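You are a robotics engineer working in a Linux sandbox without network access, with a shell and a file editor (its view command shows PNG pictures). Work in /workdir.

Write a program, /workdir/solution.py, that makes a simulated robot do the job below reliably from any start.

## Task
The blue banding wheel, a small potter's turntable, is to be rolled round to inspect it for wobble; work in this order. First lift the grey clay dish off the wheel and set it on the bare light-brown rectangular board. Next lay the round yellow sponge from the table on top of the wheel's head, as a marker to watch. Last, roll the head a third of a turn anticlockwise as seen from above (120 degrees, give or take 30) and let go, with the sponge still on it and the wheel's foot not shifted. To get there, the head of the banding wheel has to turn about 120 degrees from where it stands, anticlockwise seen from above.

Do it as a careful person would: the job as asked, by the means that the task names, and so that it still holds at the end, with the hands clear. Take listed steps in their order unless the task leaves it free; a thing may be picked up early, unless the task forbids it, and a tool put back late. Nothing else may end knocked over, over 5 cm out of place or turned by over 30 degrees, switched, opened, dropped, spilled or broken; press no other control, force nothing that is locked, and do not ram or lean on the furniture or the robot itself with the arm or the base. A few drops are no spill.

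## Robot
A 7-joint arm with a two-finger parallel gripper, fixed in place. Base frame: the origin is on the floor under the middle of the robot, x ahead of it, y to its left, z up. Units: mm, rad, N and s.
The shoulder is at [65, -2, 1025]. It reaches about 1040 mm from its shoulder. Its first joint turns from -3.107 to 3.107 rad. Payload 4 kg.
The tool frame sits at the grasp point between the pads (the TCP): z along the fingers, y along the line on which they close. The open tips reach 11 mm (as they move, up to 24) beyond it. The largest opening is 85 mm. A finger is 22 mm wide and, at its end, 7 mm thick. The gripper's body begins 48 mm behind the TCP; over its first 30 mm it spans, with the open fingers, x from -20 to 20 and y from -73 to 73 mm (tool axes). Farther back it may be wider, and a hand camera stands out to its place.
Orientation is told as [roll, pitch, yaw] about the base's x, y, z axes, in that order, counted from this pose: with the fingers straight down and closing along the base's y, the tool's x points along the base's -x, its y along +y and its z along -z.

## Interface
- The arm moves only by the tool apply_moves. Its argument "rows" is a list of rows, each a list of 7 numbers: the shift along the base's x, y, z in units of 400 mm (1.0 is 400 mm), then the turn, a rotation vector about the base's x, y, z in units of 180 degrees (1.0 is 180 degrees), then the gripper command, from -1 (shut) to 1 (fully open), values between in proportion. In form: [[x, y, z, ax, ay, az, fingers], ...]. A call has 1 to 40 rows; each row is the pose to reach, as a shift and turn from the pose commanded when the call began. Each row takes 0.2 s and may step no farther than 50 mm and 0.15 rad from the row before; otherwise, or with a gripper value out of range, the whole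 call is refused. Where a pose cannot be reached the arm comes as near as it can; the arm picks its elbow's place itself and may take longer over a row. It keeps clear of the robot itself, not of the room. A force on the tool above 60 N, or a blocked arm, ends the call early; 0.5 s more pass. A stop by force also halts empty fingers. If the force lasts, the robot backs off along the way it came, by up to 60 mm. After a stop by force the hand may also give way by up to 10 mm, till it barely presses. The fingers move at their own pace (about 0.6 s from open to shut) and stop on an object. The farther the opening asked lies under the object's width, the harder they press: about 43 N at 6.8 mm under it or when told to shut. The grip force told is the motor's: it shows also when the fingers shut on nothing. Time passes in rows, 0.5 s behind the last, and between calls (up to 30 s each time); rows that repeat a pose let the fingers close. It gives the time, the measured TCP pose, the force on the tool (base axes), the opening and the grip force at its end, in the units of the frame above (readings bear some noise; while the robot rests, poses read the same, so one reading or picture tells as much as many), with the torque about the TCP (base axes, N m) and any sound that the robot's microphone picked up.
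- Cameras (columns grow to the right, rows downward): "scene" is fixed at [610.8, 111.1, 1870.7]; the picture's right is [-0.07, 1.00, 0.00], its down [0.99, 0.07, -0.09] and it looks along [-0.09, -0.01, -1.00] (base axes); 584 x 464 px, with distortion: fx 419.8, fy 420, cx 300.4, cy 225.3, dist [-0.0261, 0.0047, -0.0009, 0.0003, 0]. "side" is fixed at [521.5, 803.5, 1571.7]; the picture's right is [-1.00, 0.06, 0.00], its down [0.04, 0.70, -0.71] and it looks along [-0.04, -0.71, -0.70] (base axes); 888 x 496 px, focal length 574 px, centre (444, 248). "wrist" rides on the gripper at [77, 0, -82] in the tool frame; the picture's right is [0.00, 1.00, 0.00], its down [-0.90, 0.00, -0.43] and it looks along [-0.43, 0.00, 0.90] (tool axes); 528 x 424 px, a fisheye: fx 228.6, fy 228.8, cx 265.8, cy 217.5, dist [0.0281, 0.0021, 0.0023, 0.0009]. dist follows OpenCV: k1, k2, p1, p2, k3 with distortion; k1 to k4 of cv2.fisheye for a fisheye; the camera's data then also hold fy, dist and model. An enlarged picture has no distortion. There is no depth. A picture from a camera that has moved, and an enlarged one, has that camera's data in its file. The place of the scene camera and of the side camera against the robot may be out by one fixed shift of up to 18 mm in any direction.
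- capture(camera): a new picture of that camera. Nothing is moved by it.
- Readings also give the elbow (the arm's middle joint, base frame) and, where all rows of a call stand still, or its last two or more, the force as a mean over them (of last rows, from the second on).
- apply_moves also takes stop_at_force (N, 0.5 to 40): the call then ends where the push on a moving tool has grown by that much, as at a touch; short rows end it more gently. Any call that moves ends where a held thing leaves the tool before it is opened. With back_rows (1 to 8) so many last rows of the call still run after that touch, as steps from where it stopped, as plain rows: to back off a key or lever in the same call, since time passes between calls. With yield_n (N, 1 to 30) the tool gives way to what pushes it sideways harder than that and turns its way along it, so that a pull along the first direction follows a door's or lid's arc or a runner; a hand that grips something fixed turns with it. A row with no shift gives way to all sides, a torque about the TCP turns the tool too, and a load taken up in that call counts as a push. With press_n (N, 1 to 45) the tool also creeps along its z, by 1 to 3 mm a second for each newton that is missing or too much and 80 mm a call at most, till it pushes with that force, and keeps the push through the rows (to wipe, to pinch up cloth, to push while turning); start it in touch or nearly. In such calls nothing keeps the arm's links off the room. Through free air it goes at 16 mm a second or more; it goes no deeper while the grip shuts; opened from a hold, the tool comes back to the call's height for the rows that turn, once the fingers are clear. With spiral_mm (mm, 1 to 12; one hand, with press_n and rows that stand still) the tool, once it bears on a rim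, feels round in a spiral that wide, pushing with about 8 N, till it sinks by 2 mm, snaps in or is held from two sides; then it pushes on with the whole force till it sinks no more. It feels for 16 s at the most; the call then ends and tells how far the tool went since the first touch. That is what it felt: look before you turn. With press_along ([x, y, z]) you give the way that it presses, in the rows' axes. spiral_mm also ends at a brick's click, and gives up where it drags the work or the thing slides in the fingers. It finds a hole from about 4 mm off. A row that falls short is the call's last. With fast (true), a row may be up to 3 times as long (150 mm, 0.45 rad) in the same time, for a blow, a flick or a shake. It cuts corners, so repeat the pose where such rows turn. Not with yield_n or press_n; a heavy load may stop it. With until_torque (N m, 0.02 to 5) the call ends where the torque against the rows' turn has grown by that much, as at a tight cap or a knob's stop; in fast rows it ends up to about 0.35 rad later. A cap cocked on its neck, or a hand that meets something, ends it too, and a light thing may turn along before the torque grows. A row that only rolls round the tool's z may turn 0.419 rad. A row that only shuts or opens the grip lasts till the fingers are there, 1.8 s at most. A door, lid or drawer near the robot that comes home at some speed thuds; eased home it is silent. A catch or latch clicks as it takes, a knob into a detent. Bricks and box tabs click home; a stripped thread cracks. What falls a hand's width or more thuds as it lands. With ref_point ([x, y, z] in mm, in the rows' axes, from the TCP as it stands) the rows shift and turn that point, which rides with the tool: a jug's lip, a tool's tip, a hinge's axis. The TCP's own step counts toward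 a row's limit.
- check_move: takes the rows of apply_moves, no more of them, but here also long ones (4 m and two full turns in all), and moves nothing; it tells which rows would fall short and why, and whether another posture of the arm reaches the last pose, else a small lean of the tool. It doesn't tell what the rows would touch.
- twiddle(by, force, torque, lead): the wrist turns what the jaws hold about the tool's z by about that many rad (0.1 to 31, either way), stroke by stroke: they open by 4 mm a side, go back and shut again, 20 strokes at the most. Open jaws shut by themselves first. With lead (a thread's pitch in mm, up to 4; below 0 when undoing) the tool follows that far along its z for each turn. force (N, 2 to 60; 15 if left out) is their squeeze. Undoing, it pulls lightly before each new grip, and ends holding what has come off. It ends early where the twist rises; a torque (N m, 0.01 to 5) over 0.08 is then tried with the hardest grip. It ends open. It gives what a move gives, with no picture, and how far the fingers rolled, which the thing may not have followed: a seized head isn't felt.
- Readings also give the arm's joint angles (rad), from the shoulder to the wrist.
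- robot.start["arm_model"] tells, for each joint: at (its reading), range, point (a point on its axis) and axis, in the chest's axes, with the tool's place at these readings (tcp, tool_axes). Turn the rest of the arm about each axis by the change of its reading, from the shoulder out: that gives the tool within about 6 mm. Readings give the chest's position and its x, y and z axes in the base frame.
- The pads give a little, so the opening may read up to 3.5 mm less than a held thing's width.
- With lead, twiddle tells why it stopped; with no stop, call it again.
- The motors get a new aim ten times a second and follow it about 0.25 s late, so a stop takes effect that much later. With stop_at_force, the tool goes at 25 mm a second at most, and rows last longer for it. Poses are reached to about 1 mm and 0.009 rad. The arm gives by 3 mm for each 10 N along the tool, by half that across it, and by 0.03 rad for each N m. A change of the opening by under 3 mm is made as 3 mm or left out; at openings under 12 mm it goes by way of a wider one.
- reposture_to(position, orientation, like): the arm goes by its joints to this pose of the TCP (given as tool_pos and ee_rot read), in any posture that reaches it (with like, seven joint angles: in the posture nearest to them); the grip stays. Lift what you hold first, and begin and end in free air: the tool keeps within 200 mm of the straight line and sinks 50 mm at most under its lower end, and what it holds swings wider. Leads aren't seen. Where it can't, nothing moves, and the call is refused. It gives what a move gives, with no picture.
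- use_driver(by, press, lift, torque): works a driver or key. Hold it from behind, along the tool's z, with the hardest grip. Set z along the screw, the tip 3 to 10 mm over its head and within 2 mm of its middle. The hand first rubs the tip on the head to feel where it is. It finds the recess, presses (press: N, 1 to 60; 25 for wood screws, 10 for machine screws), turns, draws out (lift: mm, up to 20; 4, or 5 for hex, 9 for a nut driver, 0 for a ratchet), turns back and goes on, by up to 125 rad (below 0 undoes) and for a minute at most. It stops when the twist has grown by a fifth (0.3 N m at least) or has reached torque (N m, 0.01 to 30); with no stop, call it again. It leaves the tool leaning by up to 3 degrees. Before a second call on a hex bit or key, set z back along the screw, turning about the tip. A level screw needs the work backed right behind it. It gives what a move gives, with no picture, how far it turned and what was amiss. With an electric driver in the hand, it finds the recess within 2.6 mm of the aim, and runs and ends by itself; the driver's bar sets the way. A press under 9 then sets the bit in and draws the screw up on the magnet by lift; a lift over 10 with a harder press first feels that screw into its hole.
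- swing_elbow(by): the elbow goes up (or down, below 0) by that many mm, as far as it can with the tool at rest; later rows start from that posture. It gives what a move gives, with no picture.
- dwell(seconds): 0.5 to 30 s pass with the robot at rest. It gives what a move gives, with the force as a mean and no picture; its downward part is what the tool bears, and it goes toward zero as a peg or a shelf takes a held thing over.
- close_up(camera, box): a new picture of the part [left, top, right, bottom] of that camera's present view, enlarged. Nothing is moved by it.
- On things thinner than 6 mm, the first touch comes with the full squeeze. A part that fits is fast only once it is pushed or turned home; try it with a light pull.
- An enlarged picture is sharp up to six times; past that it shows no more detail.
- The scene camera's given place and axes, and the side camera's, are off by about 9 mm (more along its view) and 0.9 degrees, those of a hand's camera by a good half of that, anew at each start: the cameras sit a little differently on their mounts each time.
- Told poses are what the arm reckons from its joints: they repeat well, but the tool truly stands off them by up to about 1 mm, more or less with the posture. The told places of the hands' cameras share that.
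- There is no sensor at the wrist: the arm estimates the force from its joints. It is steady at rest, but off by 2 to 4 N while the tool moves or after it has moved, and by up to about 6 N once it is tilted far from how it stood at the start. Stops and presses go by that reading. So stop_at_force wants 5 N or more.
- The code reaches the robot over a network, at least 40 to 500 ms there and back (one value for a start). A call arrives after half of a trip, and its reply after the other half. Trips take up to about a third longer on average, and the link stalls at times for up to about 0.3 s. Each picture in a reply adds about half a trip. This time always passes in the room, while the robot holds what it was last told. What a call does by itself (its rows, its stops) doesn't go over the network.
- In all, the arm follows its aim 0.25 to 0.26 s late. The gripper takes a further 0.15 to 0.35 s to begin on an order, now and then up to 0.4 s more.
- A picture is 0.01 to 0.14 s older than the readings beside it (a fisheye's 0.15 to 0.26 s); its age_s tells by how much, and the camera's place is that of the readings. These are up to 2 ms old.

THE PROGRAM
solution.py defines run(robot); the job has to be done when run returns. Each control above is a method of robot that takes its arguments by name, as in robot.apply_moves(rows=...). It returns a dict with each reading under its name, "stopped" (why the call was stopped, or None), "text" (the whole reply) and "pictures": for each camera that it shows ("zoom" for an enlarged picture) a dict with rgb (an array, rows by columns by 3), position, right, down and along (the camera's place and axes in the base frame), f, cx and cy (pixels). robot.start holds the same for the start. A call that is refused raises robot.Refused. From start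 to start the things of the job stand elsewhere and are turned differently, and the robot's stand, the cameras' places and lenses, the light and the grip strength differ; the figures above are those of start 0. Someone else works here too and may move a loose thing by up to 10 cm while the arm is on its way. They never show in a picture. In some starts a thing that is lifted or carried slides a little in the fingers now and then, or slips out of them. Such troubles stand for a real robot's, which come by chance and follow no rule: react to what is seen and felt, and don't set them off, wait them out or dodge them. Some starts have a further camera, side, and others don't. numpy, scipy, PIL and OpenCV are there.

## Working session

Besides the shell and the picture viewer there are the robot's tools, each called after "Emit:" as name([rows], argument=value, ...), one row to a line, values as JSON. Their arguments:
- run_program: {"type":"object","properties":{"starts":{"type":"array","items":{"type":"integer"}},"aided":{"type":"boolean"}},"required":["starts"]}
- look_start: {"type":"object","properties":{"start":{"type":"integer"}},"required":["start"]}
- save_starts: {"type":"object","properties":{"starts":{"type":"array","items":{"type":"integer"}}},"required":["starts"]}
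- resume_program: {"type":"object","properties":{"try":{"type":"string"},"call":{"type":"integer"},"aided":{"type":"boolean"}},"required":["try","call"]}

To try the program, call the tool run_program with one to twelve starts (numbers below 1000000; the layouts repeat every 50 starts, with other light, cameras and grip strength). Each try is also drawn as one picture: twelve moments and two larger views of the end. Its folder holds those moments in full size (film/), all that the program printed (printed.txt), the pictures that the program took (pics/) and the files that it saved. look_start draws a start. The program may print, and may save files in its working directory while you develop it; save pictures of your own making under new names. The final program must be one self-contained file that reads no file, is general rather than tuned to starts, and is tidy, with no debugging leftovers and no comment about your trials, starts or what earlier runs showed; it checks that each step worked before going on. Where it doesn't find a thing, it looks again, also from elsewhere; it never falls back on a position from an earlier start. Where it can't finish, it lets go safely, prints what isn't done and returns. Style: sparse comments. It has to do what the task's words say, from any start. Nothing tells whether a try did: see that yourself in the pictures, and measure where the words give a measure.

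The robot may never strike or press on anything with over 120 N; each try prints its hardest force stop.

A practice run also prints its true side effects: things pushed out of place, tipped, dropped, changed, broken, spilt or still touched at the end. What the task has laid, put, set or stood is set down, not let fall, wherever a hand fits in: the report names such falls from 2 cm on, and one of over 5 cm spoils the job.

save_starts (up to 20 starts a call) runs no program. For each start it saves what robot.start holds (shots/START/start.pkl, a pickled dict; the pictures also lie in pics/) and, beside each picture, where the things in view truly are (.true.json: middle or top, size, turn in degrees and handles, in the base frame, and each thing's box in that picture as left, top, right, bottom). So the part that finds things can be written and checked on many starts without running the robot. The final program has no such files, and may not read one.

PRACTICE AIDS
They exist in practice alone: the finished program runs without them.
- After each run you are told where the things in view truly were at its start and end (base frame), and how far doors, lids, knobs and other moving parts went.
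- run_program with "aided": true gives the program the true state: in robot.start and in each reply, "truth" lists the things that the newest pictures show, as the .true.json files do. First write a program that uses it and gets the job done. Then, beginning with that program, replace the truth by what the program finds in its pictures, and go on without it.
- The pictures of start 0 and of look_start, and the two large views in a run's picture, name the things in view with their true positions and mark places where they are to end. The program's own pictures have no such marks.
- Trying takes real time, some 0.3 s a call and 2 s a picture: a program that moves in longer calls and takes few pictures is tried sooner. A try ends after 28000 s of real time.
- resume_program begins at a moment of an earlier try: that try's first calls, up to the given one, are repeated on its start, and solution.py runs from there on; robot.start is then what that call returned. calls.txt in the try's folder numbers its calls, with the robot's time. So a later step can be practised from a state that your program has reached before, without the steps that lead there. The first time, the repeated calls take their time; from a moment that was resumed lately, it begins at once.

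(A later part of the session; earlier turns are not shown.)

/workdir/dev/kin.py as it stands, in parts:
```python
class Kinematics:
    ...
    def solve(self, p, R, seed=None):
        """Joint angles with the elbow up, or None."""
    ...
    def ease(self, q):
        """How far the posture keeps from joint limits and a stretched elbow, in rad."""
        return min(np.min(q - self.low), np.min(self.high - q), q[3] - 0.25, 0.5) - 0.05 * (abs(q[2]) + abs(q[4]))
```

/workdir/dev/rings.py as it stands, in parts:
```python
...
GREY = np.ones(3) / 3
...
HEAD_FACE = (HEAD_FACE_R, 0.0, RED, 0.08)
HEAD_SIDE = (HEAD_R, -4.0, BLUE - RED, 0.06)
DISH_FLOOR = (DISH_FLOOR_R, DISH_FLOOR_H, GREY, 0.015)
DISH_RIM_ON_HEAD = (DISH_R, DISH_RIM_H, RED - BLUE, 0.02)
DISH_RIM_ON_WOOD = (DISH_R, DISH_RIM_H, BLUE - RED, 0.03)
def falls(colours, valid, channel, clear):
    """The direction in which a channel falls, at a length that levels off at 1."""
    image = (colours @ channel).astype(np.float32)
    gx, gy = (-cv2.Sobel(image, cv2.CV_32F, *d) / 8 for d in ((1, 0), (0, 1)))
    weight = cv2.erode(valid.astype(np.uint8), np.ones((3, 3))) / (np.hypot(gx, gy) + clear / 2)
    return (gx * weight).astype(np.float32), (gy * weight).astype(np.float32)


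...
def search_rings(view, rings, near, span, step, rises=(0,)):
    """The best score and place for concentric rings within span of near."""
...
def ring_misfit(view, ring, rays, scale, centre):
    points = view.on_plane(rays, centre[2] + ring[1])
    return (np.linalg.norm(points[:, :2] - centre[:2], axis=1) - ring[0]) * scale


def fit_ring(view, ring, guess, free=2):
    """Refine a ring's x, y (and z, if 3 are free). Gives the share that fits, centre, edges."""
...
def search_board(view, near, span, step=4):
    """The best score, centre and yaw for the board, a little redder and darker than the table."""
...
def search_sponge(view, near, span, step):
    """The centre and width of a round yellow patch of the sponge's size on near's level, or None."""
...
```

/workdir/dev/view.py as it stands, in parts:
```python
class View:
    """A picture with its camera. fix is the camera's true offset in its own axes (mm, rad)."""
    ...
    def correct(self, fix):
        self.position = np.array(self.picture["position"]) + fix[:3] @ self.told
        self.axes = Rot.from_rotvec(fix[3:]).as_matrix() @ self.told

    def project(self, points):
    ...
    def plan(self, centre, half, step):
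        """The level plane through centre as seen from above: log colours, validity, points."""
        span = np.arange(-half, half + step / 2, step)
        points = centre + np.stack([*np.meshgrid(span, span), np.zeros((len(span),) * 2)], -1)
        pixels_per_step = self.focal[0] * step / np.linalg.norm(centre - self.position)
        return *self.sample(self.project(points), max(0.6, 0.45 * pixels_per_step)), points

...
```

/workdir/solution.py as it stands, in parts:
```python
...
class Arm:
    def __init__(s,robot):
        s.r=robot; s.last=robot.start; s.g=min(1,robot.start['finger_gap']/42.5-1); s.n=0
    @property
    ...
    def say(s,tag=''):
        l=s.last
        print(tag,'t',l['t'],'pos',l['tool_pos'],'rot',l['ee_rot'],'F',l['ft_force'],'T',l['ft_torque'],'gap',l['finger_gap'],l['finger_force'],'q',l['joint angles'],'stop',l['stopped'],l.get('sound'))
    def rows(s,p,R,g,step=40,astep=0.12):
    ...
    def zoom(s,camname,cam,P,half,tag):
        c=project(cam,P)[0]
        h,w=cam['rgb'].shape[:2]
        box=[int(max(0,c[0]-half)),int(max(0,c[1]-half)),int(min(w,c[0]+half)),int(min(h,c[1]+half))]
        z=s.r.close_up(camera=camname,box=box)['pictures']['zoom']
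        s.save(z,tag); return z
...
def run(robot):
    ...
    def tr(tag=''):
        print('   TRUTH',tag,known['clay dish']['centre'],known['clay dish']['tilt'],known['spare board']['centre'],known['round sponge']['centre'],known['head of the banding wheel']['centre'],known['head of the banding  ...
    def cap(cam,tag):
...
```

```bash
cd /workdir/dev; cat > head.py <<'EOF'
"""Clear the banding wheel, lay the sponge on it and roll its head a third of a turn."""
from itertools import chain

import cv2
import numpy as np
from scipy import ndimage
from scipy.optimize import least_squares
from scipy.spatial.transform import Rotation as Rot

rad = np.radians
UP = np.array([0.0, 0.0, 1.0])
DOWN_POSE = np.diag([-1.0, 1.0, -1.0])

# Sizes of the things, mm.
HEAD_R, HEAD_FACE_R, WHEEL_H = 102.0, 99.2, 100.0
DISH_R, DISH_RIM_H, DISH_FLOOR_R, DISH_FLOOR_H = 85.0, 20.5, 57.0, 5.35
BOARD_HALF, BOARD_H = np.array([140.0, 120.0, 0.0]), 7.0
SPONGE_WIDTH, SPONGE_MID_H = 76.3, 18.0

TURN = rad(120)
MARKER_R, ROLLING_R = 26.0, 78.0
OPEN = 85.0
ATTEMPTS = 6


class Failed(Exception):
    pass


def radial(angle):
    angle = np.asarray(angle, float)
    return np.stack([np.cos(angle), np.sin(angle), 0 * angle], -1)


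def bearing(v):
    return np.arctan2(v[1], v[0])


def wrap(angle):
    return (angle + np.pi) % (2 * np.pi) - np.pi


def apart(a, b):
    return np.hypot(a[..., 0] - b[..., 0], a[..., 1] - b[..., 1])


def at_height(p, z):
    return np.array([p[0], p[1], z])


def eased(count):
    return (1 - np.cos(np.pi * np.arange(1, count + 1) / count)) / 2


def hand(azimuth, pitch, roll=0.0):
    """Tool axes with the fingers pointing along azimuth, pitch below level; roll 0 has the camera on top."""
    z = radial(azimuth) * np.cos(pitch) - UP * np.sin(pitch)
    x = radial(azimuth) * np.sin(pitch) + UP * np.cos(pitch)
    return np.stack([x, np.cross(z, x), z], 1) @ Rot.from_rotvec(roll * UP).as_matrix()

EOF
cat >> rings.py <<'EOF'


def clutter(view, spots):
    """From 0 to 1, how much lies on a patch of the table."""
    colours, valid, points = view.plan(spots.mean(0), 90, 3)
    edges = np.hypot(*falls(colours, valid, GREY, 0.1)) ** 2
    cols, rows = np.rint((spots - points[0, 0])[:, :2] / 3).astype(int).T
    return min(1.0, 4 * edges[rows, cols].mean())


def calibrate(sights, wheel):
    """The hand camera's offset, the wheel's top and the misfit (px), from (view, ring, edges) sights."""
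    def misfit(x):
        parts = [x[:6] / [4, 4, 8, 0.008, 0.008, 0.008]]
        for view, ring, edges in sights:
            view.correct(x[:6])
            parts.append(ring_misfit(view, ring, *edges, x[6:9] if ring is HEAD_FACE else x[[9, 10, 8]]))
        return np.concatenate(parts + [(x[9:] - x[6:8]) / 100])
    fit = least_squares(misfit, np.r_[np.zeros(6), wheel, wheel[:2]], loss="soft_l1", x_scale="jac")
    return fit.x[:6], fit.x[6:9], fit.fun.std()
EOF
cat > arm.py <<'EOF'


class Arm:
    def __init__(self, robot):
        self.robot, self.last = robot, robot.start
        self.kinematics = Kinematics(robot.start)
        self.gap = OPEN

    @property
    def position(self):
        return np.array(self.last["tool_pos"], float)

    @property
    def rotation(self):
        return Rot.from_euler("xyz", self.last["ee_rot"]).as_matrix() @ DOWN_POSE

    def follow(self, shifts, turns=None, **options):
        turns = 0 * shifts if turns is None else turns
        rows = np.c_[shifts / 400, turns / np.pi, np.full(len(shifts), 2 * self.gap / OPEN - 1)]
        self.last = self.robot.apply_moves(rows=rows.tolist(), **options)
        return not self.last["stopped"]

    def move(self, p, R=None, step=40, **options):
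        """Go in a straight line; tells whether the tool arrived."""
        shift = p - self.position
        turn = np.zeros(3) if R is None else Rot.from_matrix(R @ self.rotation.T).as_rotvec()
        rows = np.pi / 2 * max(np.linalg.norm(shift) / step, np.linalg.norm(turn) / 0.14)
        share = eased(int(min(rows + 1, 40)))[:, None]
        return self.follow(share * shift, share * turn, **options) and np.linalg.norm(p - self.position) < 8

    def grip(self, gap):
        self.gap = gap
        self.follow(np.zeros((3, 3)))

    def rise(self, z):
        if self.position[2] < z - 10:
            self.move(at_height(self.position, z))

    def travel(self, p, R, clear):
        """Go to a pose, keeping the tool at the height clear or above on the way."""
        self.rise(clear)
        over = at_height(p, max(p[2], clear))
        posture = self.kinematics.solve(over, R)
        if posture is None:
            raise Failed("a pose is out of reach")
        try:
            self.last = self.robot.reposture_to(position=over.tolist(), like=posture.tolist(),
                                                orientation=Rot.from_matrix(R @ DOWN_POSE).as_euler("xyz").tolist())
        except self.robot.Refused:
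            self.move(over, R)
        return np.linalg.norm(p - self.position) < 4 or self.move(p, R)

    def easiest(self, options):
        """Of (cost, poses) options, the poses of a cheap one that the arm reaches with ease, or None."""
        best, top = None, -np.inf
        for cost, poses in sorted(options, key=lambda option: option[0]):
            score = 0.3 - cost
            for p, R in poses:
                if score > top:
                    posture = self.kinematics.solve(p, R)
                    score = -np.inf if posture is None else min(score, self.kinematics.ease(posture) - cost)
            if score > top:
                best, top = poses, score
        return best
EOF
cat > job.py <<'EOF'


def dish_grip(dish, azimuth):
    """The pose with one finger under and one over the rim of a dish whose base is at dish."""
    R = hand(azimuth, rad(31), np.pi / 2)
    return dish - 66.7 * radial(azimuth) + 17.8 * UP - 24 * R[:, 2], R


def sponge_grip(sponge, R):
    return sponge - 7 * R[:, 2] + 3 * UP, R


def patch(centre, azimuth, ahead, aside):
    ahead, aside = (a.reshape(-1, 1) for a in np.meshgrid(ahead, aside))
    return centre + ahead * radial(azimuth) + aside * radial(azimuth + np.pi / 2)


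class Job:
    def __init__(self, robot):
        self.robot, self.arm = robot, Arm(robot)
        self.shoulder = self.arm.kinematics.shoulder
        self.fixed_cameras = [name for name in ("scene", "side") if name in robot.start["pictures"]]
        self.hand_fix = np.zeros(6)
        self.wheel = None
        self.holding = False

    @property
    def table(self):
        return self.wheel[2] - WHEEL_H

    @property
    def clear(self):
        return self.shoulder[2] + 100 if self.wheel is None else self.wheel[2] + 120

    def outward(self, p):
        return bearing(p - self.shoulder)

    def workspace(self, z):
        """The middle and radius of the area in front of the robot."""
        return at_height(self.shoulder + [490, 0, 0], z), 680

    # Looking

    def capture(self, camera="wrist"):
        picture = self.robot.capture(camera=camera)["pictures"][camera]
        return View(picture, self.hand_fix if camera == "wrist" else np.zeros(6))

    def enlarge(self, view, p):
        size = np.array(view.log.shape[1::-1])
        middle = np.clip(view.project(p), 115, size - 115).astype(int)
        reply = self.robot.close_up(camera="wrist", box=np.r_[middle - 115, middle + 115].tolist())
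        return View(reply["pictures"]["zoom"], self.hand_fix)

    def look_at(self, p, azimuth=None, pitch=55, roll=0, distance=170):
        """A hand camera view of p from about that direction, or None if it is out of reach."""
        azimuth = self.outward(p) if azimuth is None else azimuth
        options = []
        for tilt in (0, -10, 10, 25):
            back = max(distance, (self.clear - p[2]) / np.sin(rad(pitch + tilt)))
            for swing in (0, -15, 15, -30, 30, -60, 60, -90, 90):
                R = hand(azimuth + rad(swing), rad(pitch + tilt), rad(roll))
                options.append((abs(tilt) / 150 + abs(swing) / 400, [(p - back * R[:, 2], R)]))
        poses = self.arm.easiest(options)
        if poses is None:
            return None
        self.arm.travel(*poses[0], self.clear)
        return self.capture()

    def views_from_around(self):
        """The fixed cameras' views, then all cameras' with the hand high up at several places."""
        yield from map(self.capture, self.fixed_cameras)
        for azimuth in rad([50, 0, -50]):
            post = at_height(self.shoulder + 560 * radial(azimuth), self.clear + 120)
            self.arm.travel(post, hand(azimuth, rad(50)), self.clear)
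            yield from map(self.capture, self.fixed_cameras + ["wrist"])

    def seek(self, name, spot, inspect, expected=None):
        """spot gives a thing's rough place in a view, inspect takes a close look there."""
        for place in chain([expected], map(spot, self.views_from_around())):
            found = None if place is None else inspect(place)
            if found is not None:
                return found
        raise Failed(f"the {name} was not found")

    # The wheel

    def spot_wheel(self, view):
        rises = range(-400, 1, 20) if self.wheel is None else [self.wheel[2] - self.shoulder[2]]
        score, place = search_rings(view, [HEAD_SIDE, HEAD_FACE], *self.workspace(self.shoulder[2]), 3, rises)
        return place if score > 0.25 else None

    def wheel_in(self, view, near, rise):
        _, place = search_rings(view, [HEAD_SIDE, HEAD_FACE], near, 130, 2, range(-rise, rise + 1, 5))
        share, place, _ = fit_ring(view, HEAD_FACE, place, 3 if rise else 2)
        return place if share > 0.4 else None

    def measure_wheel(self, place):
        """Find the wheel's top and the hand camera's offset from views with the hand rolled."""
        sights = []
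        for swing, roll, distance in ((0, 0, 290), (10, -90, 170), (-15, 0, 170), (40, 90, 170)):
            view = self.look_at(place, self.outward(place) + rad(swing), 55, roll, distance)
            place = None if view is None else self.wheel_in(view, place, 25 if sights else 80)
            if place is None:
                return None
            self.wheel = place
            close = self.enlarge(view, place)
            sights.append((close, HEAD_FACE, fit_ring(close, HEAD_FACE, place, 3)[2]))
            _, dish = search_rings(view, [DISH_RIM_ON_HEAD, DISH_FLOOR], place, 60, 1)
            share, _, edges = fit_ring(close, DISH_FLOOR, dish, 3)
            if share > 0.6:
                sights.append((close, DISH_FLOOR, edges))
        fix, place, misfit = calibrate(sights, place)
        if misfit > 1.5:
            return None
        self.hand_fix = fix
        return place

    def survey(self):
        self.arm.grip(OPEN)
        self.wheel = self.seek("banding wheel", self.spot_wheel, self.measure_wheel)

    def watch_wheel(self):
        """Look at the wheel from above and note where it stands."""
        def inspect(place):
            view = self.look_at(place)
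            place = None if view is None else self.wheel_in(view, place, 0)
            return None if place is None else (place, view)
        self.wheel, view = self.seek("banding wheel", self.spot_wheel, inspect, self.wheel)
        return view

    def wheel_in_way(self, p, R):
        """Whether the hand would meet the wheel while gripping something on the table."""
        spine = p - np.outer([-20, 60, 120, 180, 240], R[:, 2])
        near = apart(spine, self.wheel) < HEAD_R + np.array([55, 90, 100, 80, 60])
        return p[2] < self.wheel[2] and (near & (spine[:, 2] < self.wheel[2] + 50)).any()

    # The dish

    def find_board(self):
        """The board's centre, its yaw and the view that showed it."""
        first = [View(self.robot.start["pictures"][name]) for name in self.fixed_cameras]
        for view in self.views_from_around():
            score, centre, yaw = search_board(view, *self.workspace(self.table + BOARD_H))
            if score > 0.45:
                return centre, yaw, view
        raise Failed("the board was not found")

    def spot_dish(self, view):
        on_table = search_rings(view, [DISH_RIM_ON_WOOD, DISH_FLOOR], *self.workspace(self.table + 3), 3)
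        on_head = search_rings(view, [DISH_RIM_ON_HEAD, DISH_FLOOR], self.wheel, HEAD_R, 2)
        score, place = max(on_table, on_head, key=lambda f: f[0])
        return place if score > 0.45 else None

    def inspect_dish(self, place, azimuth):
        """The middle of the dish's base near place, and the view that showed it."""
        view = self.look_at(place, azimuth, 50, 90)
        if view is None:
            return None
        on_head = place[2] > self.table + WHEEL_H / 2
        rings = [DISH_RIM_ON_HEAD if on_head else DISH_RIM_ON_WOOD, DISH_FLOOR]
        score, dish = search_rings(view, rings, place, 130, 2, range(-8, 17, 4))
        if score < 0.4:
            return None
        dish = fit_ring(view, DISH_FLOOR, dish, 3)[1]
        close = self.enlarge(view, dish)
        dish = fit_ring(close, DISH_FLOOR, dish, 3)[1]
        level = min(self.wheel[2], self.table, self.table + BOARD_H, key=lambda z: abs(z - dish[2]))
        if abs(level - dish[2]) < 3:
            dish = fit_ring(close, DISH_FLOOR, at_height(dish, level))[1]
        return dish, view

    def dish_azimuth(self, dish, wanted, view):
        options = []
        for swing in rad(np.arange(-180, 180, 10)):
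            p, R = dish_grip(dish, wanted + swing)
            cost = 0.08 * abs(swing) + self.wheel_in_way(p, R)
            if p[2] < self.wheel[2]:
                cost += 0.12 * clutter(view, patch(dish, wanted + swing, range(-200, -95, 3), range(-30, 31, 3)))
            options.append((cost, [(p, R), (at_height(p - 70 * R[:, 2], self.clear), R)]))
        poses = self.arm.easiest(options)
        if poses is None:
            raise Failed("the dish or the board is out of reach")
        return bearing(poses[0][1][:, 2])

    def holds_dish(self):
        return self.arm.last["finger_gap"] > 2

    def pick_dish(self, dish, azimuth):
        p, R = dish_grip(dish, azimuth)
        self.arm.gap = 18
        if not self.arm.travel(p - 70 * R[:, 2] + 15 * UP, R, self.clear):
            return False
        score, seen = search_rings(self.capture(), [DISH_FLOOR], dish, 110, 2)
        if score > 0.5 and apart(seen, dish) > 15:
            return False
        if not self.arm.move(p - 30 * R[:, 2], R):
            return False
        self.arm.move(p, R, step=8, stop_at_force=8)
        if np.linalg.norm(self.arm.position - p) < 6:
            self.arm.grip(0)
            self.holding = self.holds_dish()
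        return self.holding

    def carry_dish(self, board, azimuth):
        """Set the held dish down on the board; gives the place where it should now be."""
        p, R = dish_grip(board, azimuth)
        height = self.wheel[2] - board[2] + 35
        for goal, turn, step in ((at_height(self.arm.position, p[2] + height), None, 15), (p + height * UP, R, 30)):
            self.arm.move(goal, turn, step)
            if not self.holds_dish():
                self.holding = False
                return None
        for camera in ["wrist"] + self.fixed_cameras:
            score, centre, _ = search_board(self.capture(camera), board, 160)
            if score > 0.45:
                board = centre
                break
        p, R = dish_grip(board, azimuth)
        if apart(p, self.arm.position) > 35:
            self.arm.move(p + height * UP, R, step=20)
        if self.holds_dish() and self.arm.move(p + 25 * UP, R, step=20):
            self.arm.move(p - UP, R, step=4, stop_at_force=14)
        return board

    def leave_dish(self):
        self.let_go(18)
        self.arm.move(self.arm.position - 45 * self.arm.rotation[:, 2], step=12)
        self.arm.gap = OPEN if self.arm.position[2] > self.clear else self.arm.gap
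        self.arm.rise(self.clear)
        self.arm.grip(OPEN)

    def move_dish(self):
        expected = self.wheel
        board, yaw, board_view = self.find_board()
        set_azimuth = self.dish_azimuth(board, bearing(self.wheel - board), board_view)
        azimuth = self.dish_azimuth(self.wheel, set_azimuth, board_view)
        for attempt in range(ATTEMPTS + 1):
            dish, view = self.seek("dish", self.spot_dish, lambda place: self.inspect_dish(place, azimuth), expected)
            if dish[2] < self.table + WHEEL_H / 2:
                score, *seen = search_board(view, board, 160)
                board, yaw, board_view = (*seen, view) if score > 0.45 else self.find_board()
                offset = Rot.from_rotvec(-yaw * UP).apply(dish - board)
                if (np.abs(offset[:2]) < BOARD_HALF[:2] - DISH_R + 5).all():
                    return
            if attempt == ATTEMPTS:
                break
            azimuth = self.dish_azimuth(dish, set_azimuth, view)
            expected = dish
            if self.pick_dish(dish, azimuth):
                expected = self.carry_dish(board, set_azimuth)
                board, azimuth = board if expected is None else expected, set_azimuth
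            self.leave_dish()
        raise Failed("the dish could not be set on the board")

    # The sponge

    def spot_sponge(self, view):
        found = search_sponge(view, *self.workspace(self.table + SPONGE_MID_H), 3)
        return None if found is None else found[0]

    def sponge_in(self, view, near):
        """The sponge's middle; its width in the picture tells how high it lies."""
        found = search_sponge(view, near, 150, 1)
        if found is None:
            return None
        ray = found[0] - view.position
        z = max(view.position[2] + ray[2] * SPONGE_WIDTH / found[1], self.table + SPONGE_MID_H)
        for level in (self.table + SPONGE_MID_H, self.wheel[2] + SPONGE_MID_H):
            z = level if abs(z - level) < 10 else z
        return view.position + ray * (z - view.position[2]) / ray[2]

    def inspect_sponge(self, place):
        view = self.look_at(place)
        sponge = None if view is None else self.sponge_in(view, place)
        return None if sponge is None else (sponge, view)

    def marker_spot(self):
        """A little off the axis, so that the sponge shows the turn, and away from the rolling finger."""
        return self.wheel + MARKER_R * radial(self.outward(self.wheel) - TURN / 2) + SPONGE_MID_H * UP

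    def on_head(self, sponge):
        return sponge is not None and sponge[2] > self.wheel[2] and apart(sponge, self.wheel) < HEAD_R - 30

    def sponge_turns(self, sponge, view):
        """The hand's axes for picking the sponge up and for laying it down."""
        options = []
        for swing in rad(np.arange(-90, 91, 15)):
            azimuth = self.outward(sponge) + swing
            crowding = 0 if self.on_head(sponge) else max(
                clutter(view, patch(at_height(sponge, self.table + 10), azimuth, range(-30, 16, 3), side))
                for side in (range(48, 58, 3), range(-57, -47, 3)))
            for pitch in (50, 45, 40, 35, 60, 70):
                p, R = sponge_grip(sponge, hand(azimuth, rad(pitch)))
                cost = 0.1 * abs(swing) + abs(pitch - 50) / 150 + 0.12 * crowding + self.wheel_in_way(p, R)
                laying = sponge_grip(self.marker_spot(), hand(self.outward(self.wheel), rad(pitch)))
                options.append((cost, [(p, R), laying, (at_height(p, self.wheel[2] + 65), R)]))
        poses = self.arm.easiest(options)
        if poses is None:
            raise Failed("the sponge is out of reach")
        return poses[0][1], poses[1][1]

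    def holds_sponge(self):
        return self.arm.last["finger_force"] > 1.5

    def pick_sponge(self, sponge, R):
        if not self.arm.travel(sponge - 80 * R[:, 2], R, self.clear):
            return False
        found = search_sponge(self.capture(), sponge, 120, 1)
        if found is None or apart(found[0], sponge) > 12:
            return False
        p, R = sponge_grip(found[0], R)
        self.arm.move(p, R, step=12, stop_at_force=8)
        if np.linalg.norm(self.arm.position - p) < 20:
            self.arm.grip(52)
            self.holding = self.holds_sponge()
        return self.holding

    def carry_sponge(self, R):
        height = self.wheel[2] + 70
        self.arm.move(at_height(self.arm.position, height), step=25)
        if self.holds_sponge():
            self.arm.move(at_height(sponge_grip(self.marker_spot(), R)[0], height), R, step=35)
        if not self.holds_sponge():
            self.holding = False
            return
        score, seen = search_rings(self.capture(), [HEAD_SIDE, HEAD_FACE], self.wheel, 130, 2)
        if score > 0.3 and apart(seen, self.wheel) > 15:
            self.wheel = seen
        self.arm.move(*sponge_grip(self.marker_spot(), R), step=8, stop_at_force=8)

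    def move_sponge(self):
        expected = None
        for _ in range(ATTEMPTS):
            sponge, view = self.seek("sponge", self.spot_sponge, self.inspect_sponge, expected)
            picking, laying = self.sponge_turns(sponge, view)
            picked = self.pick_sponge(sponge, picking)
            if picked:
                self.carry_sponge(laying)
            self.let_go(OPEN)
            self.arm.move(self.arm.position - 70 * self.arm.rotation[:, 2], step=20)
            expected = sponge
            if picked:
                expected = self.sponge_in(self.watch_wheel(), self.marker_spot())
                if self.on_head(expected) and apart(expected, self.marker_spot()) < 22 < 10 + apart(expected, self.wheel):
                    return expected
        raise Failed("the sponge could not be laid on the wheel")

    # The turn

    def roll_head(self, angle):
        """Press a fingertip on the head and lead it round along the side facing the robot."""
        outward = self.outward(self.wheel)
        arc = self.wheel + ROLLING_R * radial(outward + np.pi + angle * (np.r_[0, eased(36), 1, 1] - 0.5))
        options = []
        for pitch in (50, 45, 40, 60, 70):
            R = hand(outward, rad(pitch))
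            tip = 24 * R[:, 2] - 11 * R[:, 0]
            options.append((abs(pitch - 50) / 150, [(arc[i] - tip, R) for i in (0, 18, 36)]))
        poses = self.arm.easiest(options)
        if poses is None:
            raise Failed("the wheel is out of reach")
        p, R = poses[0]
        self.arm.grip(0)
        if self.arm.move(p + 40 * UP, R) and self.arm.move(p + 12 * UP, R, step=15):
            self.arm.move(p - 5 * UP, R, step=3, stop_at_force=5)
            self.arm.follow(arc[1:] - arc[0], press_n=6, press_along=[0, 0, -1])
            self.arm.move(self.arm.position + 20 * UP, step=6)
        self.arm.rise(self.clear)
        self.arm.grip(OPEN)

    def turn_head(self, sponge):
        stand, turned = self.wheel, 0.0
        for _ in range(ATTEMPTS):
            before, stroke = sponge - self.wheel, np.clip(TURN - turned, -TURN, TURN)
            self.roll_head(stroke)
            sponge = self.sponge_in(self.watch_wheel(), sponge)
            if not self.on_head(sponge):
                raise Failed("the sponge is no longer on the wheel")
            after = sponge - self.wheel
            rode_along = abs(np.hypot(*after[:2]) - np.hypot(*before[:2])) < 8
            turned += stroke + rode_along * wrap(bearing(after) - bearing(before) - stroke)
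            if abs(turned - TURN) < rad(17):
                print(f"The head has turned by {np.degrees(turned):.0f} degrees.")
                if apart(self.wheel, stand) > 6:
                    print(f"The wheel's foot has shifted by {apart(self.wheel, stand):.0f} mm.")
                return
        raise Failed(f"the head has turned by {np.degrees(turned):.0f} degrees")

    # Letting go

    def let_go(self, gap):
        self.arm.grip(gap)
        self.holding = False

    def withdraw(self):
        if self.holding:
            self.arm.move(at_height(self.arm.position, self.table + 20), step=8, stop_at_force=8)
            self.let_go(min(OPEN, 2 * self.arm.gap + 18))
            self.arm.move(self.arm.position - 60 * self.arm.rotation[:, 2], step=15)
        self.arm.rise(self.clear)


def run(robot):
    job = Job(robot)
    steps = ["set the dish on the board", "lay the sponge on the wheel", "turn the head"]
    try:
        job.survey()
        job.move_dish()
        steps.pop(0)
        sponge = job.move_sponge()
        steps.pop(0)
        job.turn_head(sponge)
    except (Failed, robot.Refused) as reason:
        print(f"Stopped: {reason}. Not done: {', '.join(steps)}.")
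        job.withdraw()
EOF
cat > devlog.py <<'EOF'


# ---- development log (not part of the final program)
_run = run
def _short(x):
    if isinstance(x, View): return 'View'
    if isinstance(x, (tuple, list)): return '(' + ', '.join(_short(i) for i in x[:6]) + ')'
    if isinstance(x, np.ndarray): return str(np.round(x, 2).tolist()) if x.size <= 7 else f'arr{x.shape}'
    if isinstance(x, (float, np.floating)): return f'{x:.2f}'
    return str(x)[:30]
def run(robot):
    import traceback, pickle
    log = open('log.txt', 'w')
    def say(*a): print(*a, file=log, flush=True)
    def trace(f, name):
        def g(*a, **k):
            r = f(*a, **k); say('   ', name, '->', _short(r)); return r
        return g
    for n in ('search_rings', 'fit_ring', 'search_board', 'search_sponge', 'calibrate'):
        globals()[n] = trace(globals()[n], n)
    for n in ('measure_wheel', 'inspect_dish', 'dish_azimuth', 'pick_dish', 'carry_dish', 'sponge_in', 'pick_sponge', 'carry_sponge', 'roll_head', 'wheel_in'):
        setattr(Job, n, trace(getattr(Job, n), '** ' + n))
    class Proxy:
        start, Refused, count = robot.start, robot.Refused, 0
        def __getattr__(self, name):
            def call(**k):
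                try: r = getattr(robot, name)(**k)
                except robot.Refused as e:
                    say('REFUSED', name, e); print('REFUSED', name, str(e)[:150]); raise
                Proxy.count += 1
                if name in ('capture', 'close_up'):
                    say(Proxy.count, name, k); pickle.dump(list(r['pictures'].values())[0], open(f'p{Proxy.count:03d}.pkl', 'wb'))
                    for t in r.get('truth', []): say('       T', t['name'], t.get('centre', t.get('top')), t.get('tilt', t.get('now', '')))
                else:
                    say(Proxy.count, name, len(k.get('rows', [])), {a: b for a, b in k.items() if a not in ('rows', 'like', 'position', 'orientation')}, 't', r['t'], r['tool_pos'], r['ee_rot'], 'F', r['ft_force'], 'gap', r['finger_gap'], r['finger_force'], 'q', np.round(r['joint angles'], 2).tolist(), r['stopped'] or '', [a for a in r if 'reach' in a] or '', r.get('sound') or '')
                    if r['stopped'] and 'stop_at_force' not in k: print('STOP', Proxy.count, r['stopped'][:100])
                return r
            return call
    try: _run(Proxy())
    except Exception:
        traceback.print_exc()
    print('calls', Proxy.count)
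EOF
cat > build.sh <<'EOF'
#!/bin/bash
cd /workdir/dev
(cat head.py view.py rings.py; printf '\n\n'; cat kin.py arm.py job.py; [ "$1" = dev ] && cat devlog.py) > ../solution.py
python3 -m py_compile ../solution.py; rm -rf ../__pycache__; wc -l ../solution.py
EOF
chmod +x build.sh; ./build.sh dev
```

```text
840 ../solution.py
```

Emit:
run_program(starts=[0])

```text
start 0: the program ran to its end; ended at 142 s after 64 calls; force stops 0; side effects: none; picture: runs/006_start0/film.png
truly, at the start (base frame, mm): clay dish middle [700.0, 396.0, 892.0], turned -90.0 degrees; spare board middle [508.0, 63.0, 783.0], turned -177.0 degrees; round sponge middle [881.0, -120.0, 798.0]; banding wheel top [700.0, 396.0, 880.0], turned -90.0 degrees; head of the banding wheel middle [700.0, 396.0, 871.0], turned to -0.0 degrees (shut 0.0, open 360.0)
truly, at the end (base frame, mm): clay dish middle [508.0, 60.0, 799.0], turned -89.0 degrees; spare board middle [508.0, 63.0, 783.0], turned -177.0 degrees; round sponge middle [700.0, 422.0, 898.0]; banding wheel top [700.0, 396.0, 880.0], turned 30.0 degrees; head of the banding wheel middle [700.0, 396.0, 871.0], turned to 119.8 degrees (shut 0.0, open 360.0); banding wheel middle [700.0, 396.0, 811.0], turned -90.0 degrees; rolling pin middle [824.0, 152.0, 801.0], turned 44.0 degrees
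truly, parts that move: head of the banding wheel turns from 0 (shut) to 360 (open) degrees: -0 at the start, -0 to 120.9 on the way, 119.8 at the end; lever of the tile press turns from 0 (shut) to 88 (open) degrees: -0 at the start, -0 to -0 on the way, -0 at the end; lifting knob of the tile press slides from 0 (shut) to 10 (open) mm: -0 at the start, -0 to -0 on the way, -0 at the end
The head has turned by 112 degrees.
calls 64
```

```bash
cd /workdir/runs/006_start0; cut -c1-210 log.txt
```

```text
1 apply_moves 3 {} t 1.2 [220.2, 304.4, 1186.8] [0.002, 0.002, -0.003] F [0.0, 0.0, -0.1] gap 85.2 0.0 q [1.11, 0.08, 0.03, 1.32, -0.0, 1.74, 2.06]   
2 capture {'camera': 'scene'}
    search_rings -> (0.59, [698.8, 396.49, 864.8])
3 reposture_to 0 {} t 13.4 [545.1, 299.0, 1125.0] [0.003, 0.611, -2.574] F [-1.0, 0.0, 1.1] gap 85.2 0.0 q [0.52, 0.2, -0.02, 1.56, -0.0, 0.77, 0.02]   
4 capture {'camera': 'wrist'}
    search_rings -> (0.52, [706.8, 404.49, 874.8])
    fit_ring -> (0.87, [706.95, 405.31, 872.33], (arr(104, 3), arr(104,)))
    ** wheel_in -> [706.95, 405.31, 872.33]
5 close_up {'camera': 'wrist', 'box': [149, 35, 379, 265]}
    fit_ring -> (0.96, [705.87, 403.6, 877.47], (arr(115, 3), arr(115,)))
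    search_rings -> (0.58, [706.95, 405.31, 872.33])
    fit_ring -> (1.00, [705.89, 403.6, 877.9], (arr(120, 3), arr(120,)))
6 reposture_to 0 {} t 21.2 [635.0, 339.4, 1011.3] [0.611, 0.0, -0.834] F [-0.8, 1.8, 1.5] gap 85.2 0.0 q [0.16, 0.57, -0.49, 1.46, 0.23, 0.58, 1.65]   
7 capture {'camera': 'wrist'}
    search_rings -> (0.41, [696.95, 401.31, 867.33])
    fit_ring -> (0.62, [696.07, 401.87, 869.68], (arr(75, 3), arr(75,)))
    ** wheel_in -> [696.07, 401.87, 869.68]
8 close_up {'camera': 'wrist', 'box': [142, 65, 372, 295]}
    fit_ring -> (0.63, [696.59, 401.65, 872.28], (arr(76, 3), arr(76,)))
    search_rings -> (0.51, [696.07, 401.87, 869.68])
    fit_ring -> (1.00, [696.72, 401.61, 871.72], (arr(120, 3), arr(120,)))
9 reposture_to 0 {} t 29.5 [603.0, 371.9, 1008.7] [-0.002, 0.611, -2.838] F [-0.3, 0.5, 1.0] gap 85.2 0.0 q [0.85, 0.51, 0.22, 1.5, 0.18, 0.58, -0.5]   
10 capture {'camera': 'wrist'}
    search_rings -> (0.51, [708.07, 401.87, 874.68])
    fit_ring -> (0.85, [707.34, 401.2, 876.38], (arr(102, 3), arr(102,)))
    ** wheel_in -> [707.34, 401.2, 876.38]
11 close_up {'camera': 'wrist', 'box': [154, 57, 384, 287]}
    fit_ring -> (0.88, [707.16, 400.19, 877.38], (arr(106, 3), arr(106,)))
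    search_rings -> (0.63, [707.34, 401.2, 876.38])
    fit_ring -> (1.00, [706.92, 400.09, 877.53], (arr(120, 3), arr(120,)))
12 reposture_to 0 {} t 33.6 [678.0, 307.9, 1015.9] [-0.616, 0.004, 2.831] F [-0.6, 1.2, 0.3] gap 85.2 0.1 q [0.18, 0.72, -0.11, 1.1, -0.51, 1.03, -0.37]   
13 capture {'camera': 'wrist'}
    search_rings -> (0.44, [707.34, 401.2, 871.38])
    fit_ring -> (0.62, [706.83, 400.22, 872.53], (arr(74, 3), arr(74,)))
    ** wheel_in -> [706.83, 400.22, 872.53]
14 close_up {'camera': 'wrist', 'box': [153, 68, 383, 298]}
    fit_ring -> (0.60, [706.26, 399.78, 875.1], (arr(72, 3), arr(72,)))
    search_rings -> (0.55, [706.83, 400.22, 872.53])
    fit_ring -> (0.99, [706.19, 399.78, 874.74], (arr(119, 3), arr(119,)))
    calibrate -> ([1.01, 7.17, -6.0, 0.01, -0.0, -0.0], [698.03, 394.78, 880.9], 0.23)
    ** measure_wheel -> [698.03, 394.78, 880.9]
15 capture {'camera': 'scene'}
    search_board -> (0.30, [458.8, 477.49, 787.9], 0.00)
16 capture {'camera': 'side'}
    search_board -> (0.74, [494.8, 53.49, 787.9], 0.03)
    ** dish_azimuth -> 1.03
    ** dish_azimuth -> 1.03
17 reposture_to 0 {} t 49.6 [641.8, 300.5, 1011.0] [-0.701, 0.003, 2.609] F [-0.3, 0.6, 2.0] gap 85.2 0.1 q [0.17, 0.54, -0.14, 1.49, -0.64, 0.68, -0.38]   
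18 capture {'camera': 'wrist'}
    search_rings -> (0.57, [698.03, 394.78, 880.9])
    fit_ring -> (1.00, [698.75, 395.49, 880.72], (arr(120, 3), arr(120,)))
19 close_up {'camera': 'wrist', 'box': [147, 60, 377, 290]}
    fit_ring -> (1.00, [697.98, 395.32, 880.34], (arr(120, 3), arr(120,)))
    fit_ring -> (1.00, [697.92, 394.9, 880.9], (arr(120, 3), arr(120,)))
    ** inspect_dish -> ([697.92, 394.9, 880.9], View)
    ** dish_azimuth -> 1.03
20 reposture_to 0 {} t 53.9 [622.9, 268.3, 1001.2] [-1.03, 0.0, 2.606] F [-2.3, 0.5, 1.7] gap 85.2 0.1 q [-0.59, 0.87, -1.15, 1.83, -0.14, 0.12, -0.47]   
21 apply_moves 2 {} t 55.5 [622.0, 268.4, 962.0] [-1.032, -0.002, 2.606] F [-1.0, 1.6, 0.4] gap 17.7 0.2 q [-0.58, 0.95, -1.13, 1.86, -0.11, 0.04, -0.42]   
22 capture {'camera': 'wrist'}
    search_rings -> (0.65, [697.92, 394.9, 880.9])
23 apply_moves 2 {} t 57.0 [640.2, 298.0, 926.0] [-1.026, 0.004, 2.601] F [-1.9, 1.6, 2.6] gap 17.7 0.1 q [-0.46, 1.02, -1.06, 1.82, -0.1, -0.04, -0.41]   
24 apply_moves 6 {'stop_at_force': 8} t 59.0 [653.5, 319.7, 911.6] [-1.033, -0.003, 2.6] F [-1.6, 1.0, 2.8] gap 17.7 0.1 q [-0.4, 1.07, -1.04, 1.76, -0.1, -0.05, -0.41]   
25 apply_moves 3 {} t 60.7 [653.6, 319.9, 912.3] [-1.046, -0.005, 2.601] F [-1.0, 1.2, 2.8] gap 4.5 39.8 q [-0.4, 1.08, -1.05, 1.77, -0.09, -0.06, -0.4]   
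    ** pick_dish -> True
26 apply_moves 4 {} t 62.2 [652.8, 319.8, 944.7] [-1.026, -0.004, 2.602] F [-0.9, 1.8, -1.2] gap 3.9 39.7 q [-0.4, 0.99, -1.04, 1.74, -0.14, 0.01, -0.44]   
27 apply_moves 21 {} t 67.0 [450.7, -22.0, 946.7] [-1.033, -0.002, 2.602] F [-1.5, 1.8, -0.8] gap 3.9 39.7 q [-1.58, 1.14, -1.4, 2.11, 0.15, 0.56, -0.2]   
28 capture {'camera': 'wrist'}
    search_board -> (0.81, [506.8, 57.49, 787.9], 0.07)
29 apply_moves 9 {} t 70.7 [462.4, -16.8, 843.0] [-1.031, 0.004, 2.613] F [-2.1, 1.7, -0.6] gap 3.9 39.3 q [-1.47, 1.32, -1.18, 2.12, 0.28, 0.4, -0.08]   
30 apply_moves 11 {'stop_at_force': 14} t 73.6 [461.8, -17.7, 818.3] [-1.052, -0.003, 2.604] F [-1.7, 1.1, 4.5] gap 4.5 39.7 q [-1.47, 1.39, -1.13, 2.11, 0.3, 0.38, -0.04]   
    ** carry_dish -> [506.8, 57.49, 787.9]
31 apply_moves 3 {} t 76.0 [461.6, -17.8, 818.3] [-1.056, -0.004, 2.602] F [-2.1, 1.7, 2.2] gap 18.0 0.1 q [-1.48, 1.39, -1.13, 2.11, 0.3, 0.38, -0.04]   
32 apply_moves 6 {} t 77.9 [441.9, -51.3, 839.1] [-1.035, 0.0, 2.602] F [-1.5, 2.5, 0.8] gap 18.0 0.1 q [-1.57, 1.34, -1.18, 2.09, 0.28, 0.5, -0.02]   
33 apply_moves 7 {} t 80.0 [441.7, -51.5, 1001.8] [-1.03, 0.0, 2.598] F [-0.8, 2.0, 0.5] gap 18.0 0.1 q [-1.68, 1.05, -1.5, 2.01, 0.05, 0.75, -0.18]   
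34 apply_moves 3 {} t 82.0 [441.8, -51.6, 1001.3] [-1.031, 0.0, 2.6] F [-1.0, 2.0, 0.9] gap 85.2 0.0 q [-1.68, 1.05, -1.5, 2.01, 0.05, 0.75, -0.18]   
35 reposture_to 0 {} t 86.1 [415.6, -96.2, 1001.2] [-0.701, -0.004, 2.609] F [-1.0, 0.9, 0.3] gap 85.2 0.1 q [-1.01, 0.3, -0.25, 1.92, -0.66, 1.2, 0.57]   
36 capture {'camera': 'wrist'}
    search_rings -> (0.73, [508.8, 63.49, 783.9])
    fit_ring -> (1.00, [507.85, 60.94, 786.84], (arr(120, 3), arr(120,)))
37 close_up {'camera': 'wrist', 'box': [147, 42, 377, 272]}
    fit_ring -> (1.00, [506.99, 59.76, 787.41], (arr(120, 3), arr(120,)))
    fit_ring -> (1.00, [506.88, 59.37, 787.9], (arr(120, 3), arr(120,)))
    ** inspect_dish -> ([506.88, 59.37, 787.9], View)
    search_board -> (0.78, [506.8, 57.49, 787.9], 0.03)
38 capture {'camera': 'scene'}
    search_sponge -> ([876.18, -125.36, 798.9], 73.98)
39 reposture_to 0 {} t 91.3 [737.1, -104.1, 1000.5] [0.002, 0.607, 2.99] F [0.0, 0.4, 2.9] gap 85.2 0.1 q [-0.14, 0.55, 0.02, 1.44, -0.02, 0.55, 0.02]   
40 capture {'camera': 'wrist'}
    search_sponge -> ([880.48, -119.33, 798.9], 76.45)
    ** sponge_in -> [880.48, -119.33, 798.9]
41 reposture_to 0 {} t 94.0 [829.6, -126.0, 1000.2] [-0.002, 0.695, -3.021] F [-0.5, 1.0, 1.7] gap 85.2 0.0 q [-0.36, 0.78, -0.22, 1.09, -0.14, 0.63, 0.46]   
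42 apply_moves 6 {} t 95.8 [828.9, -125.0, 860.0] [0.0, 0.703, -3.021] F [-0.4, 0.2, 2.4] gap 85.2 0.2 q [-0.4, 0.94, -0.28, 1.27, -0.14, 0.3, 0.55]   
43 capture {'camera': 'wrist'}
    search_sponge -> ([880.33, -119.28, 798.9], 78.21)
44 apply_moves 10 {'stop_at_force': 8} t 99.8 [875.7, -119.2, 808.3] [0.0, 0.695, -3.021] F [-0.2, 0.7, 2.3] gap 85.2 0.0 q [-0.33, 1.11, -0.24, 1.06, -0.14, 0.34, 0.53]   
45 apply_moves 3 {} t 101.5 [875.9, -119.8, 808.9] [0.0, 0.695, -3.021] F [-0.6, 0.7, 3.0] gap 53.7 5.4 q [-0.33, 1.11, -0.24, 1.06, -0.14, 0.34, 0.53]   
    ** pick_sponge -> True
46 apply_moves 9 {} t 104.0 [876.2, -119.8, 950.2] [0.0, 0.695, -3.021] F [0.4, 0.5, 1.5] gap 53.1 4.5 q [-0.3, 0.93, -0.19, 0.94, -0.13, 0.62, 0.44]   
47 apply_moves 24 {} t 109.4 [717.4, 380.2, 950.6] [0.0, 0.7, -2.59] F [0.0, 1.4, 1.7] gap 53.1 4.6 q [0.52, 0.74, 0.0, 1.32, -0.08, 0.38, 0.1]   
48 capture {'camera': 'wrist'}
    search_rings -> (0.28, [696.03, 394.78, 880.9])
49 apply_moves 9 {'stop_at_force': 8} t 112.5 [717.2, 380.7, 908.6] [0.0, 0.702, -2.582] F [-0.7, 0.5, 4.3] gap 53.7 4.7 q [0.5, 0.79, -0.02, 1.37, -0.08, 0.28, 0.12]   
    ** carry_sponge -> None
50 apply_moves 3 {} t 114.3 [717.2, 380.0, 907.5] [0.0, 0.702, -2.572] F [0.4, 0.8, 2.9] gap 85.2 0.1 q [0.49, 0.79, -0.03, 1.38, -0.08, 0.27, 0.13]   
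51 apply_moves 6 {} t 116.3 [678.6, 355.4, 961.5] [0.0, 0.702, -2.572] F [-0.5, 0.9, 1.4] gap 85.2 0.0 q [0.48, 0.63, -0.04, 1.5, -0.08, 0.31, 0.13]   
52 apply_moves 2 {} t 117.4 [678.4, 355.8, 1000.3] [0.0, 0.702, -2.572] F [0.6, 0.8, 0.8] gap 85.2 0.1 q [0.48, 0.58, -0.03, 1.44, -0.07, 0.41, 0.12]   
53 reposture_to 0 {} t 118.6 [614.8, 342.3, 1021.0] [0.0, 0.609, -2.581] F [-1.3, 1.2, 0.9] gap 85.2 0.0 q [0.56, 0.46, 0.02, 1.52, -0.04, 0.55, 0.04]   
54 capture {'camera': 'wrist'}
    search_rings -> (0.39, [698.03, 396.78, 880.9])
    fit_ring -> (0.57, [698.69, 395.45, 880.9], (arr(68, 3), arr(68,)))
    ** wheel_in -> [698.69, 395.45, 880.9]
    search_sponge -> ([722.32, 385.23, 898.9], 75.81)
    ** sponge_in -> [722.32, 385.23, 898.9]
55 apply_moves 3 {} t 121.3 [615.4, 342.7, 1020.1] [0.002, 0.609, -2.581] F [-0.6, 0.0, 1.4] gap 0.0 33.9 q [0.56, 0.46, 0.02, 1.52, -0.04, 0.55, 0.04]   
56 apply_moves 5 {} t 122.9 [623.5, 428.5, 946.5] [-0.002, 0.704, -2.581] F [0.1, 1.5, 2.3] gap 0.0 34.3 q [0.76, 0.64, 0.13, 1.54, 0.0, 0.26, -0.13]   
57 apply_moves 3 {} t 124.2 [624.4, 428.4, 917.4] [0.004, 0.691, -2.578] F [-0.5, 0.8, 2.3] gap 0.0 35.0 q [0.76, 0.68, 0.13, 1.56, 0.0, 0.22, -0.13]   
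58 apply_moves 9 {'stop_at_force': 5} t 126.7 [623.9, 428.6, 905.3] [-0.009, 0.705, -2.585] F [-2.2, 0.4, 5.8] gap 0.0 32.9 q [0.75, 0.7, 0.12, 1.59, 0.0, 0.16, -0.13]   
59 apply_moves 38 {'press_n': 6, 'press_along': [0, 0, -1]} t 134.9 [695.9, 314.3, 905.3] [-0.009, 0.707, -2.585] F [0.0, 0.1, 6.2] gap 0.0 32.8 q [0.29, 0.72, -0.2, 1.57, 0.1, 0.16, 0.08]   
60 apply_moves 6 {} t 136.8 [695.5, 313.8, 921.0] [-0.009, 0.7, -2.585] F [-0.5, 1.1, 1.3] gap 0.0 34.7 q [0.29, 0.69, -0.2, 1.56, 0.09, 0.21, 0.08]   
61 apply_moves 4 {} t 138.2 [694.8, 313.0, 1001.6] [-0.009, 0.7, -2.585] F [-1.2, 1.0, 0.5] gap 0.0 35.2 q [0.27, 0.59, -0.23, 1.45, 0.08, 0.42, 0.08]   
62 apply_moves 3 {} t 140.3 [695.1, 313.2, 1000.6] [-0.009, 0.7, -2.585] F [-1.3, 0.6, 1.9] gap 84.9 0.0 q [0.27, 0.59, -0.23, 1.45, 0.08, 0.42, 0.08]   
    ** roll_head -> None
63 reposture_to 0 {} t 141.8 [615.8, 343.2, 1020.6] [-0.002, 0.614, -2.586] F [-1.4, -0.1, 0.2] gap 84.9 0.0 q [0.55, 0.46, -0.0, 1.52, -0.01, 0.54, 0.01]   
64 capture {'camera': 'wrist'}
    search_rings -> (0.46, [698.69, 395.45, 880.9])
    fit_ring -> (0.72, [698.36, 395.22, 880.9], (arr(86, 3), arr(86,)))
    ** wheel_in -> [698.36, 395.22, 880.9]
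    search_sponge -> ([698.99, 421.99, 898.9], 76.08)
    ** sponge_in -> [698.99, 421.99, 898.9]
```

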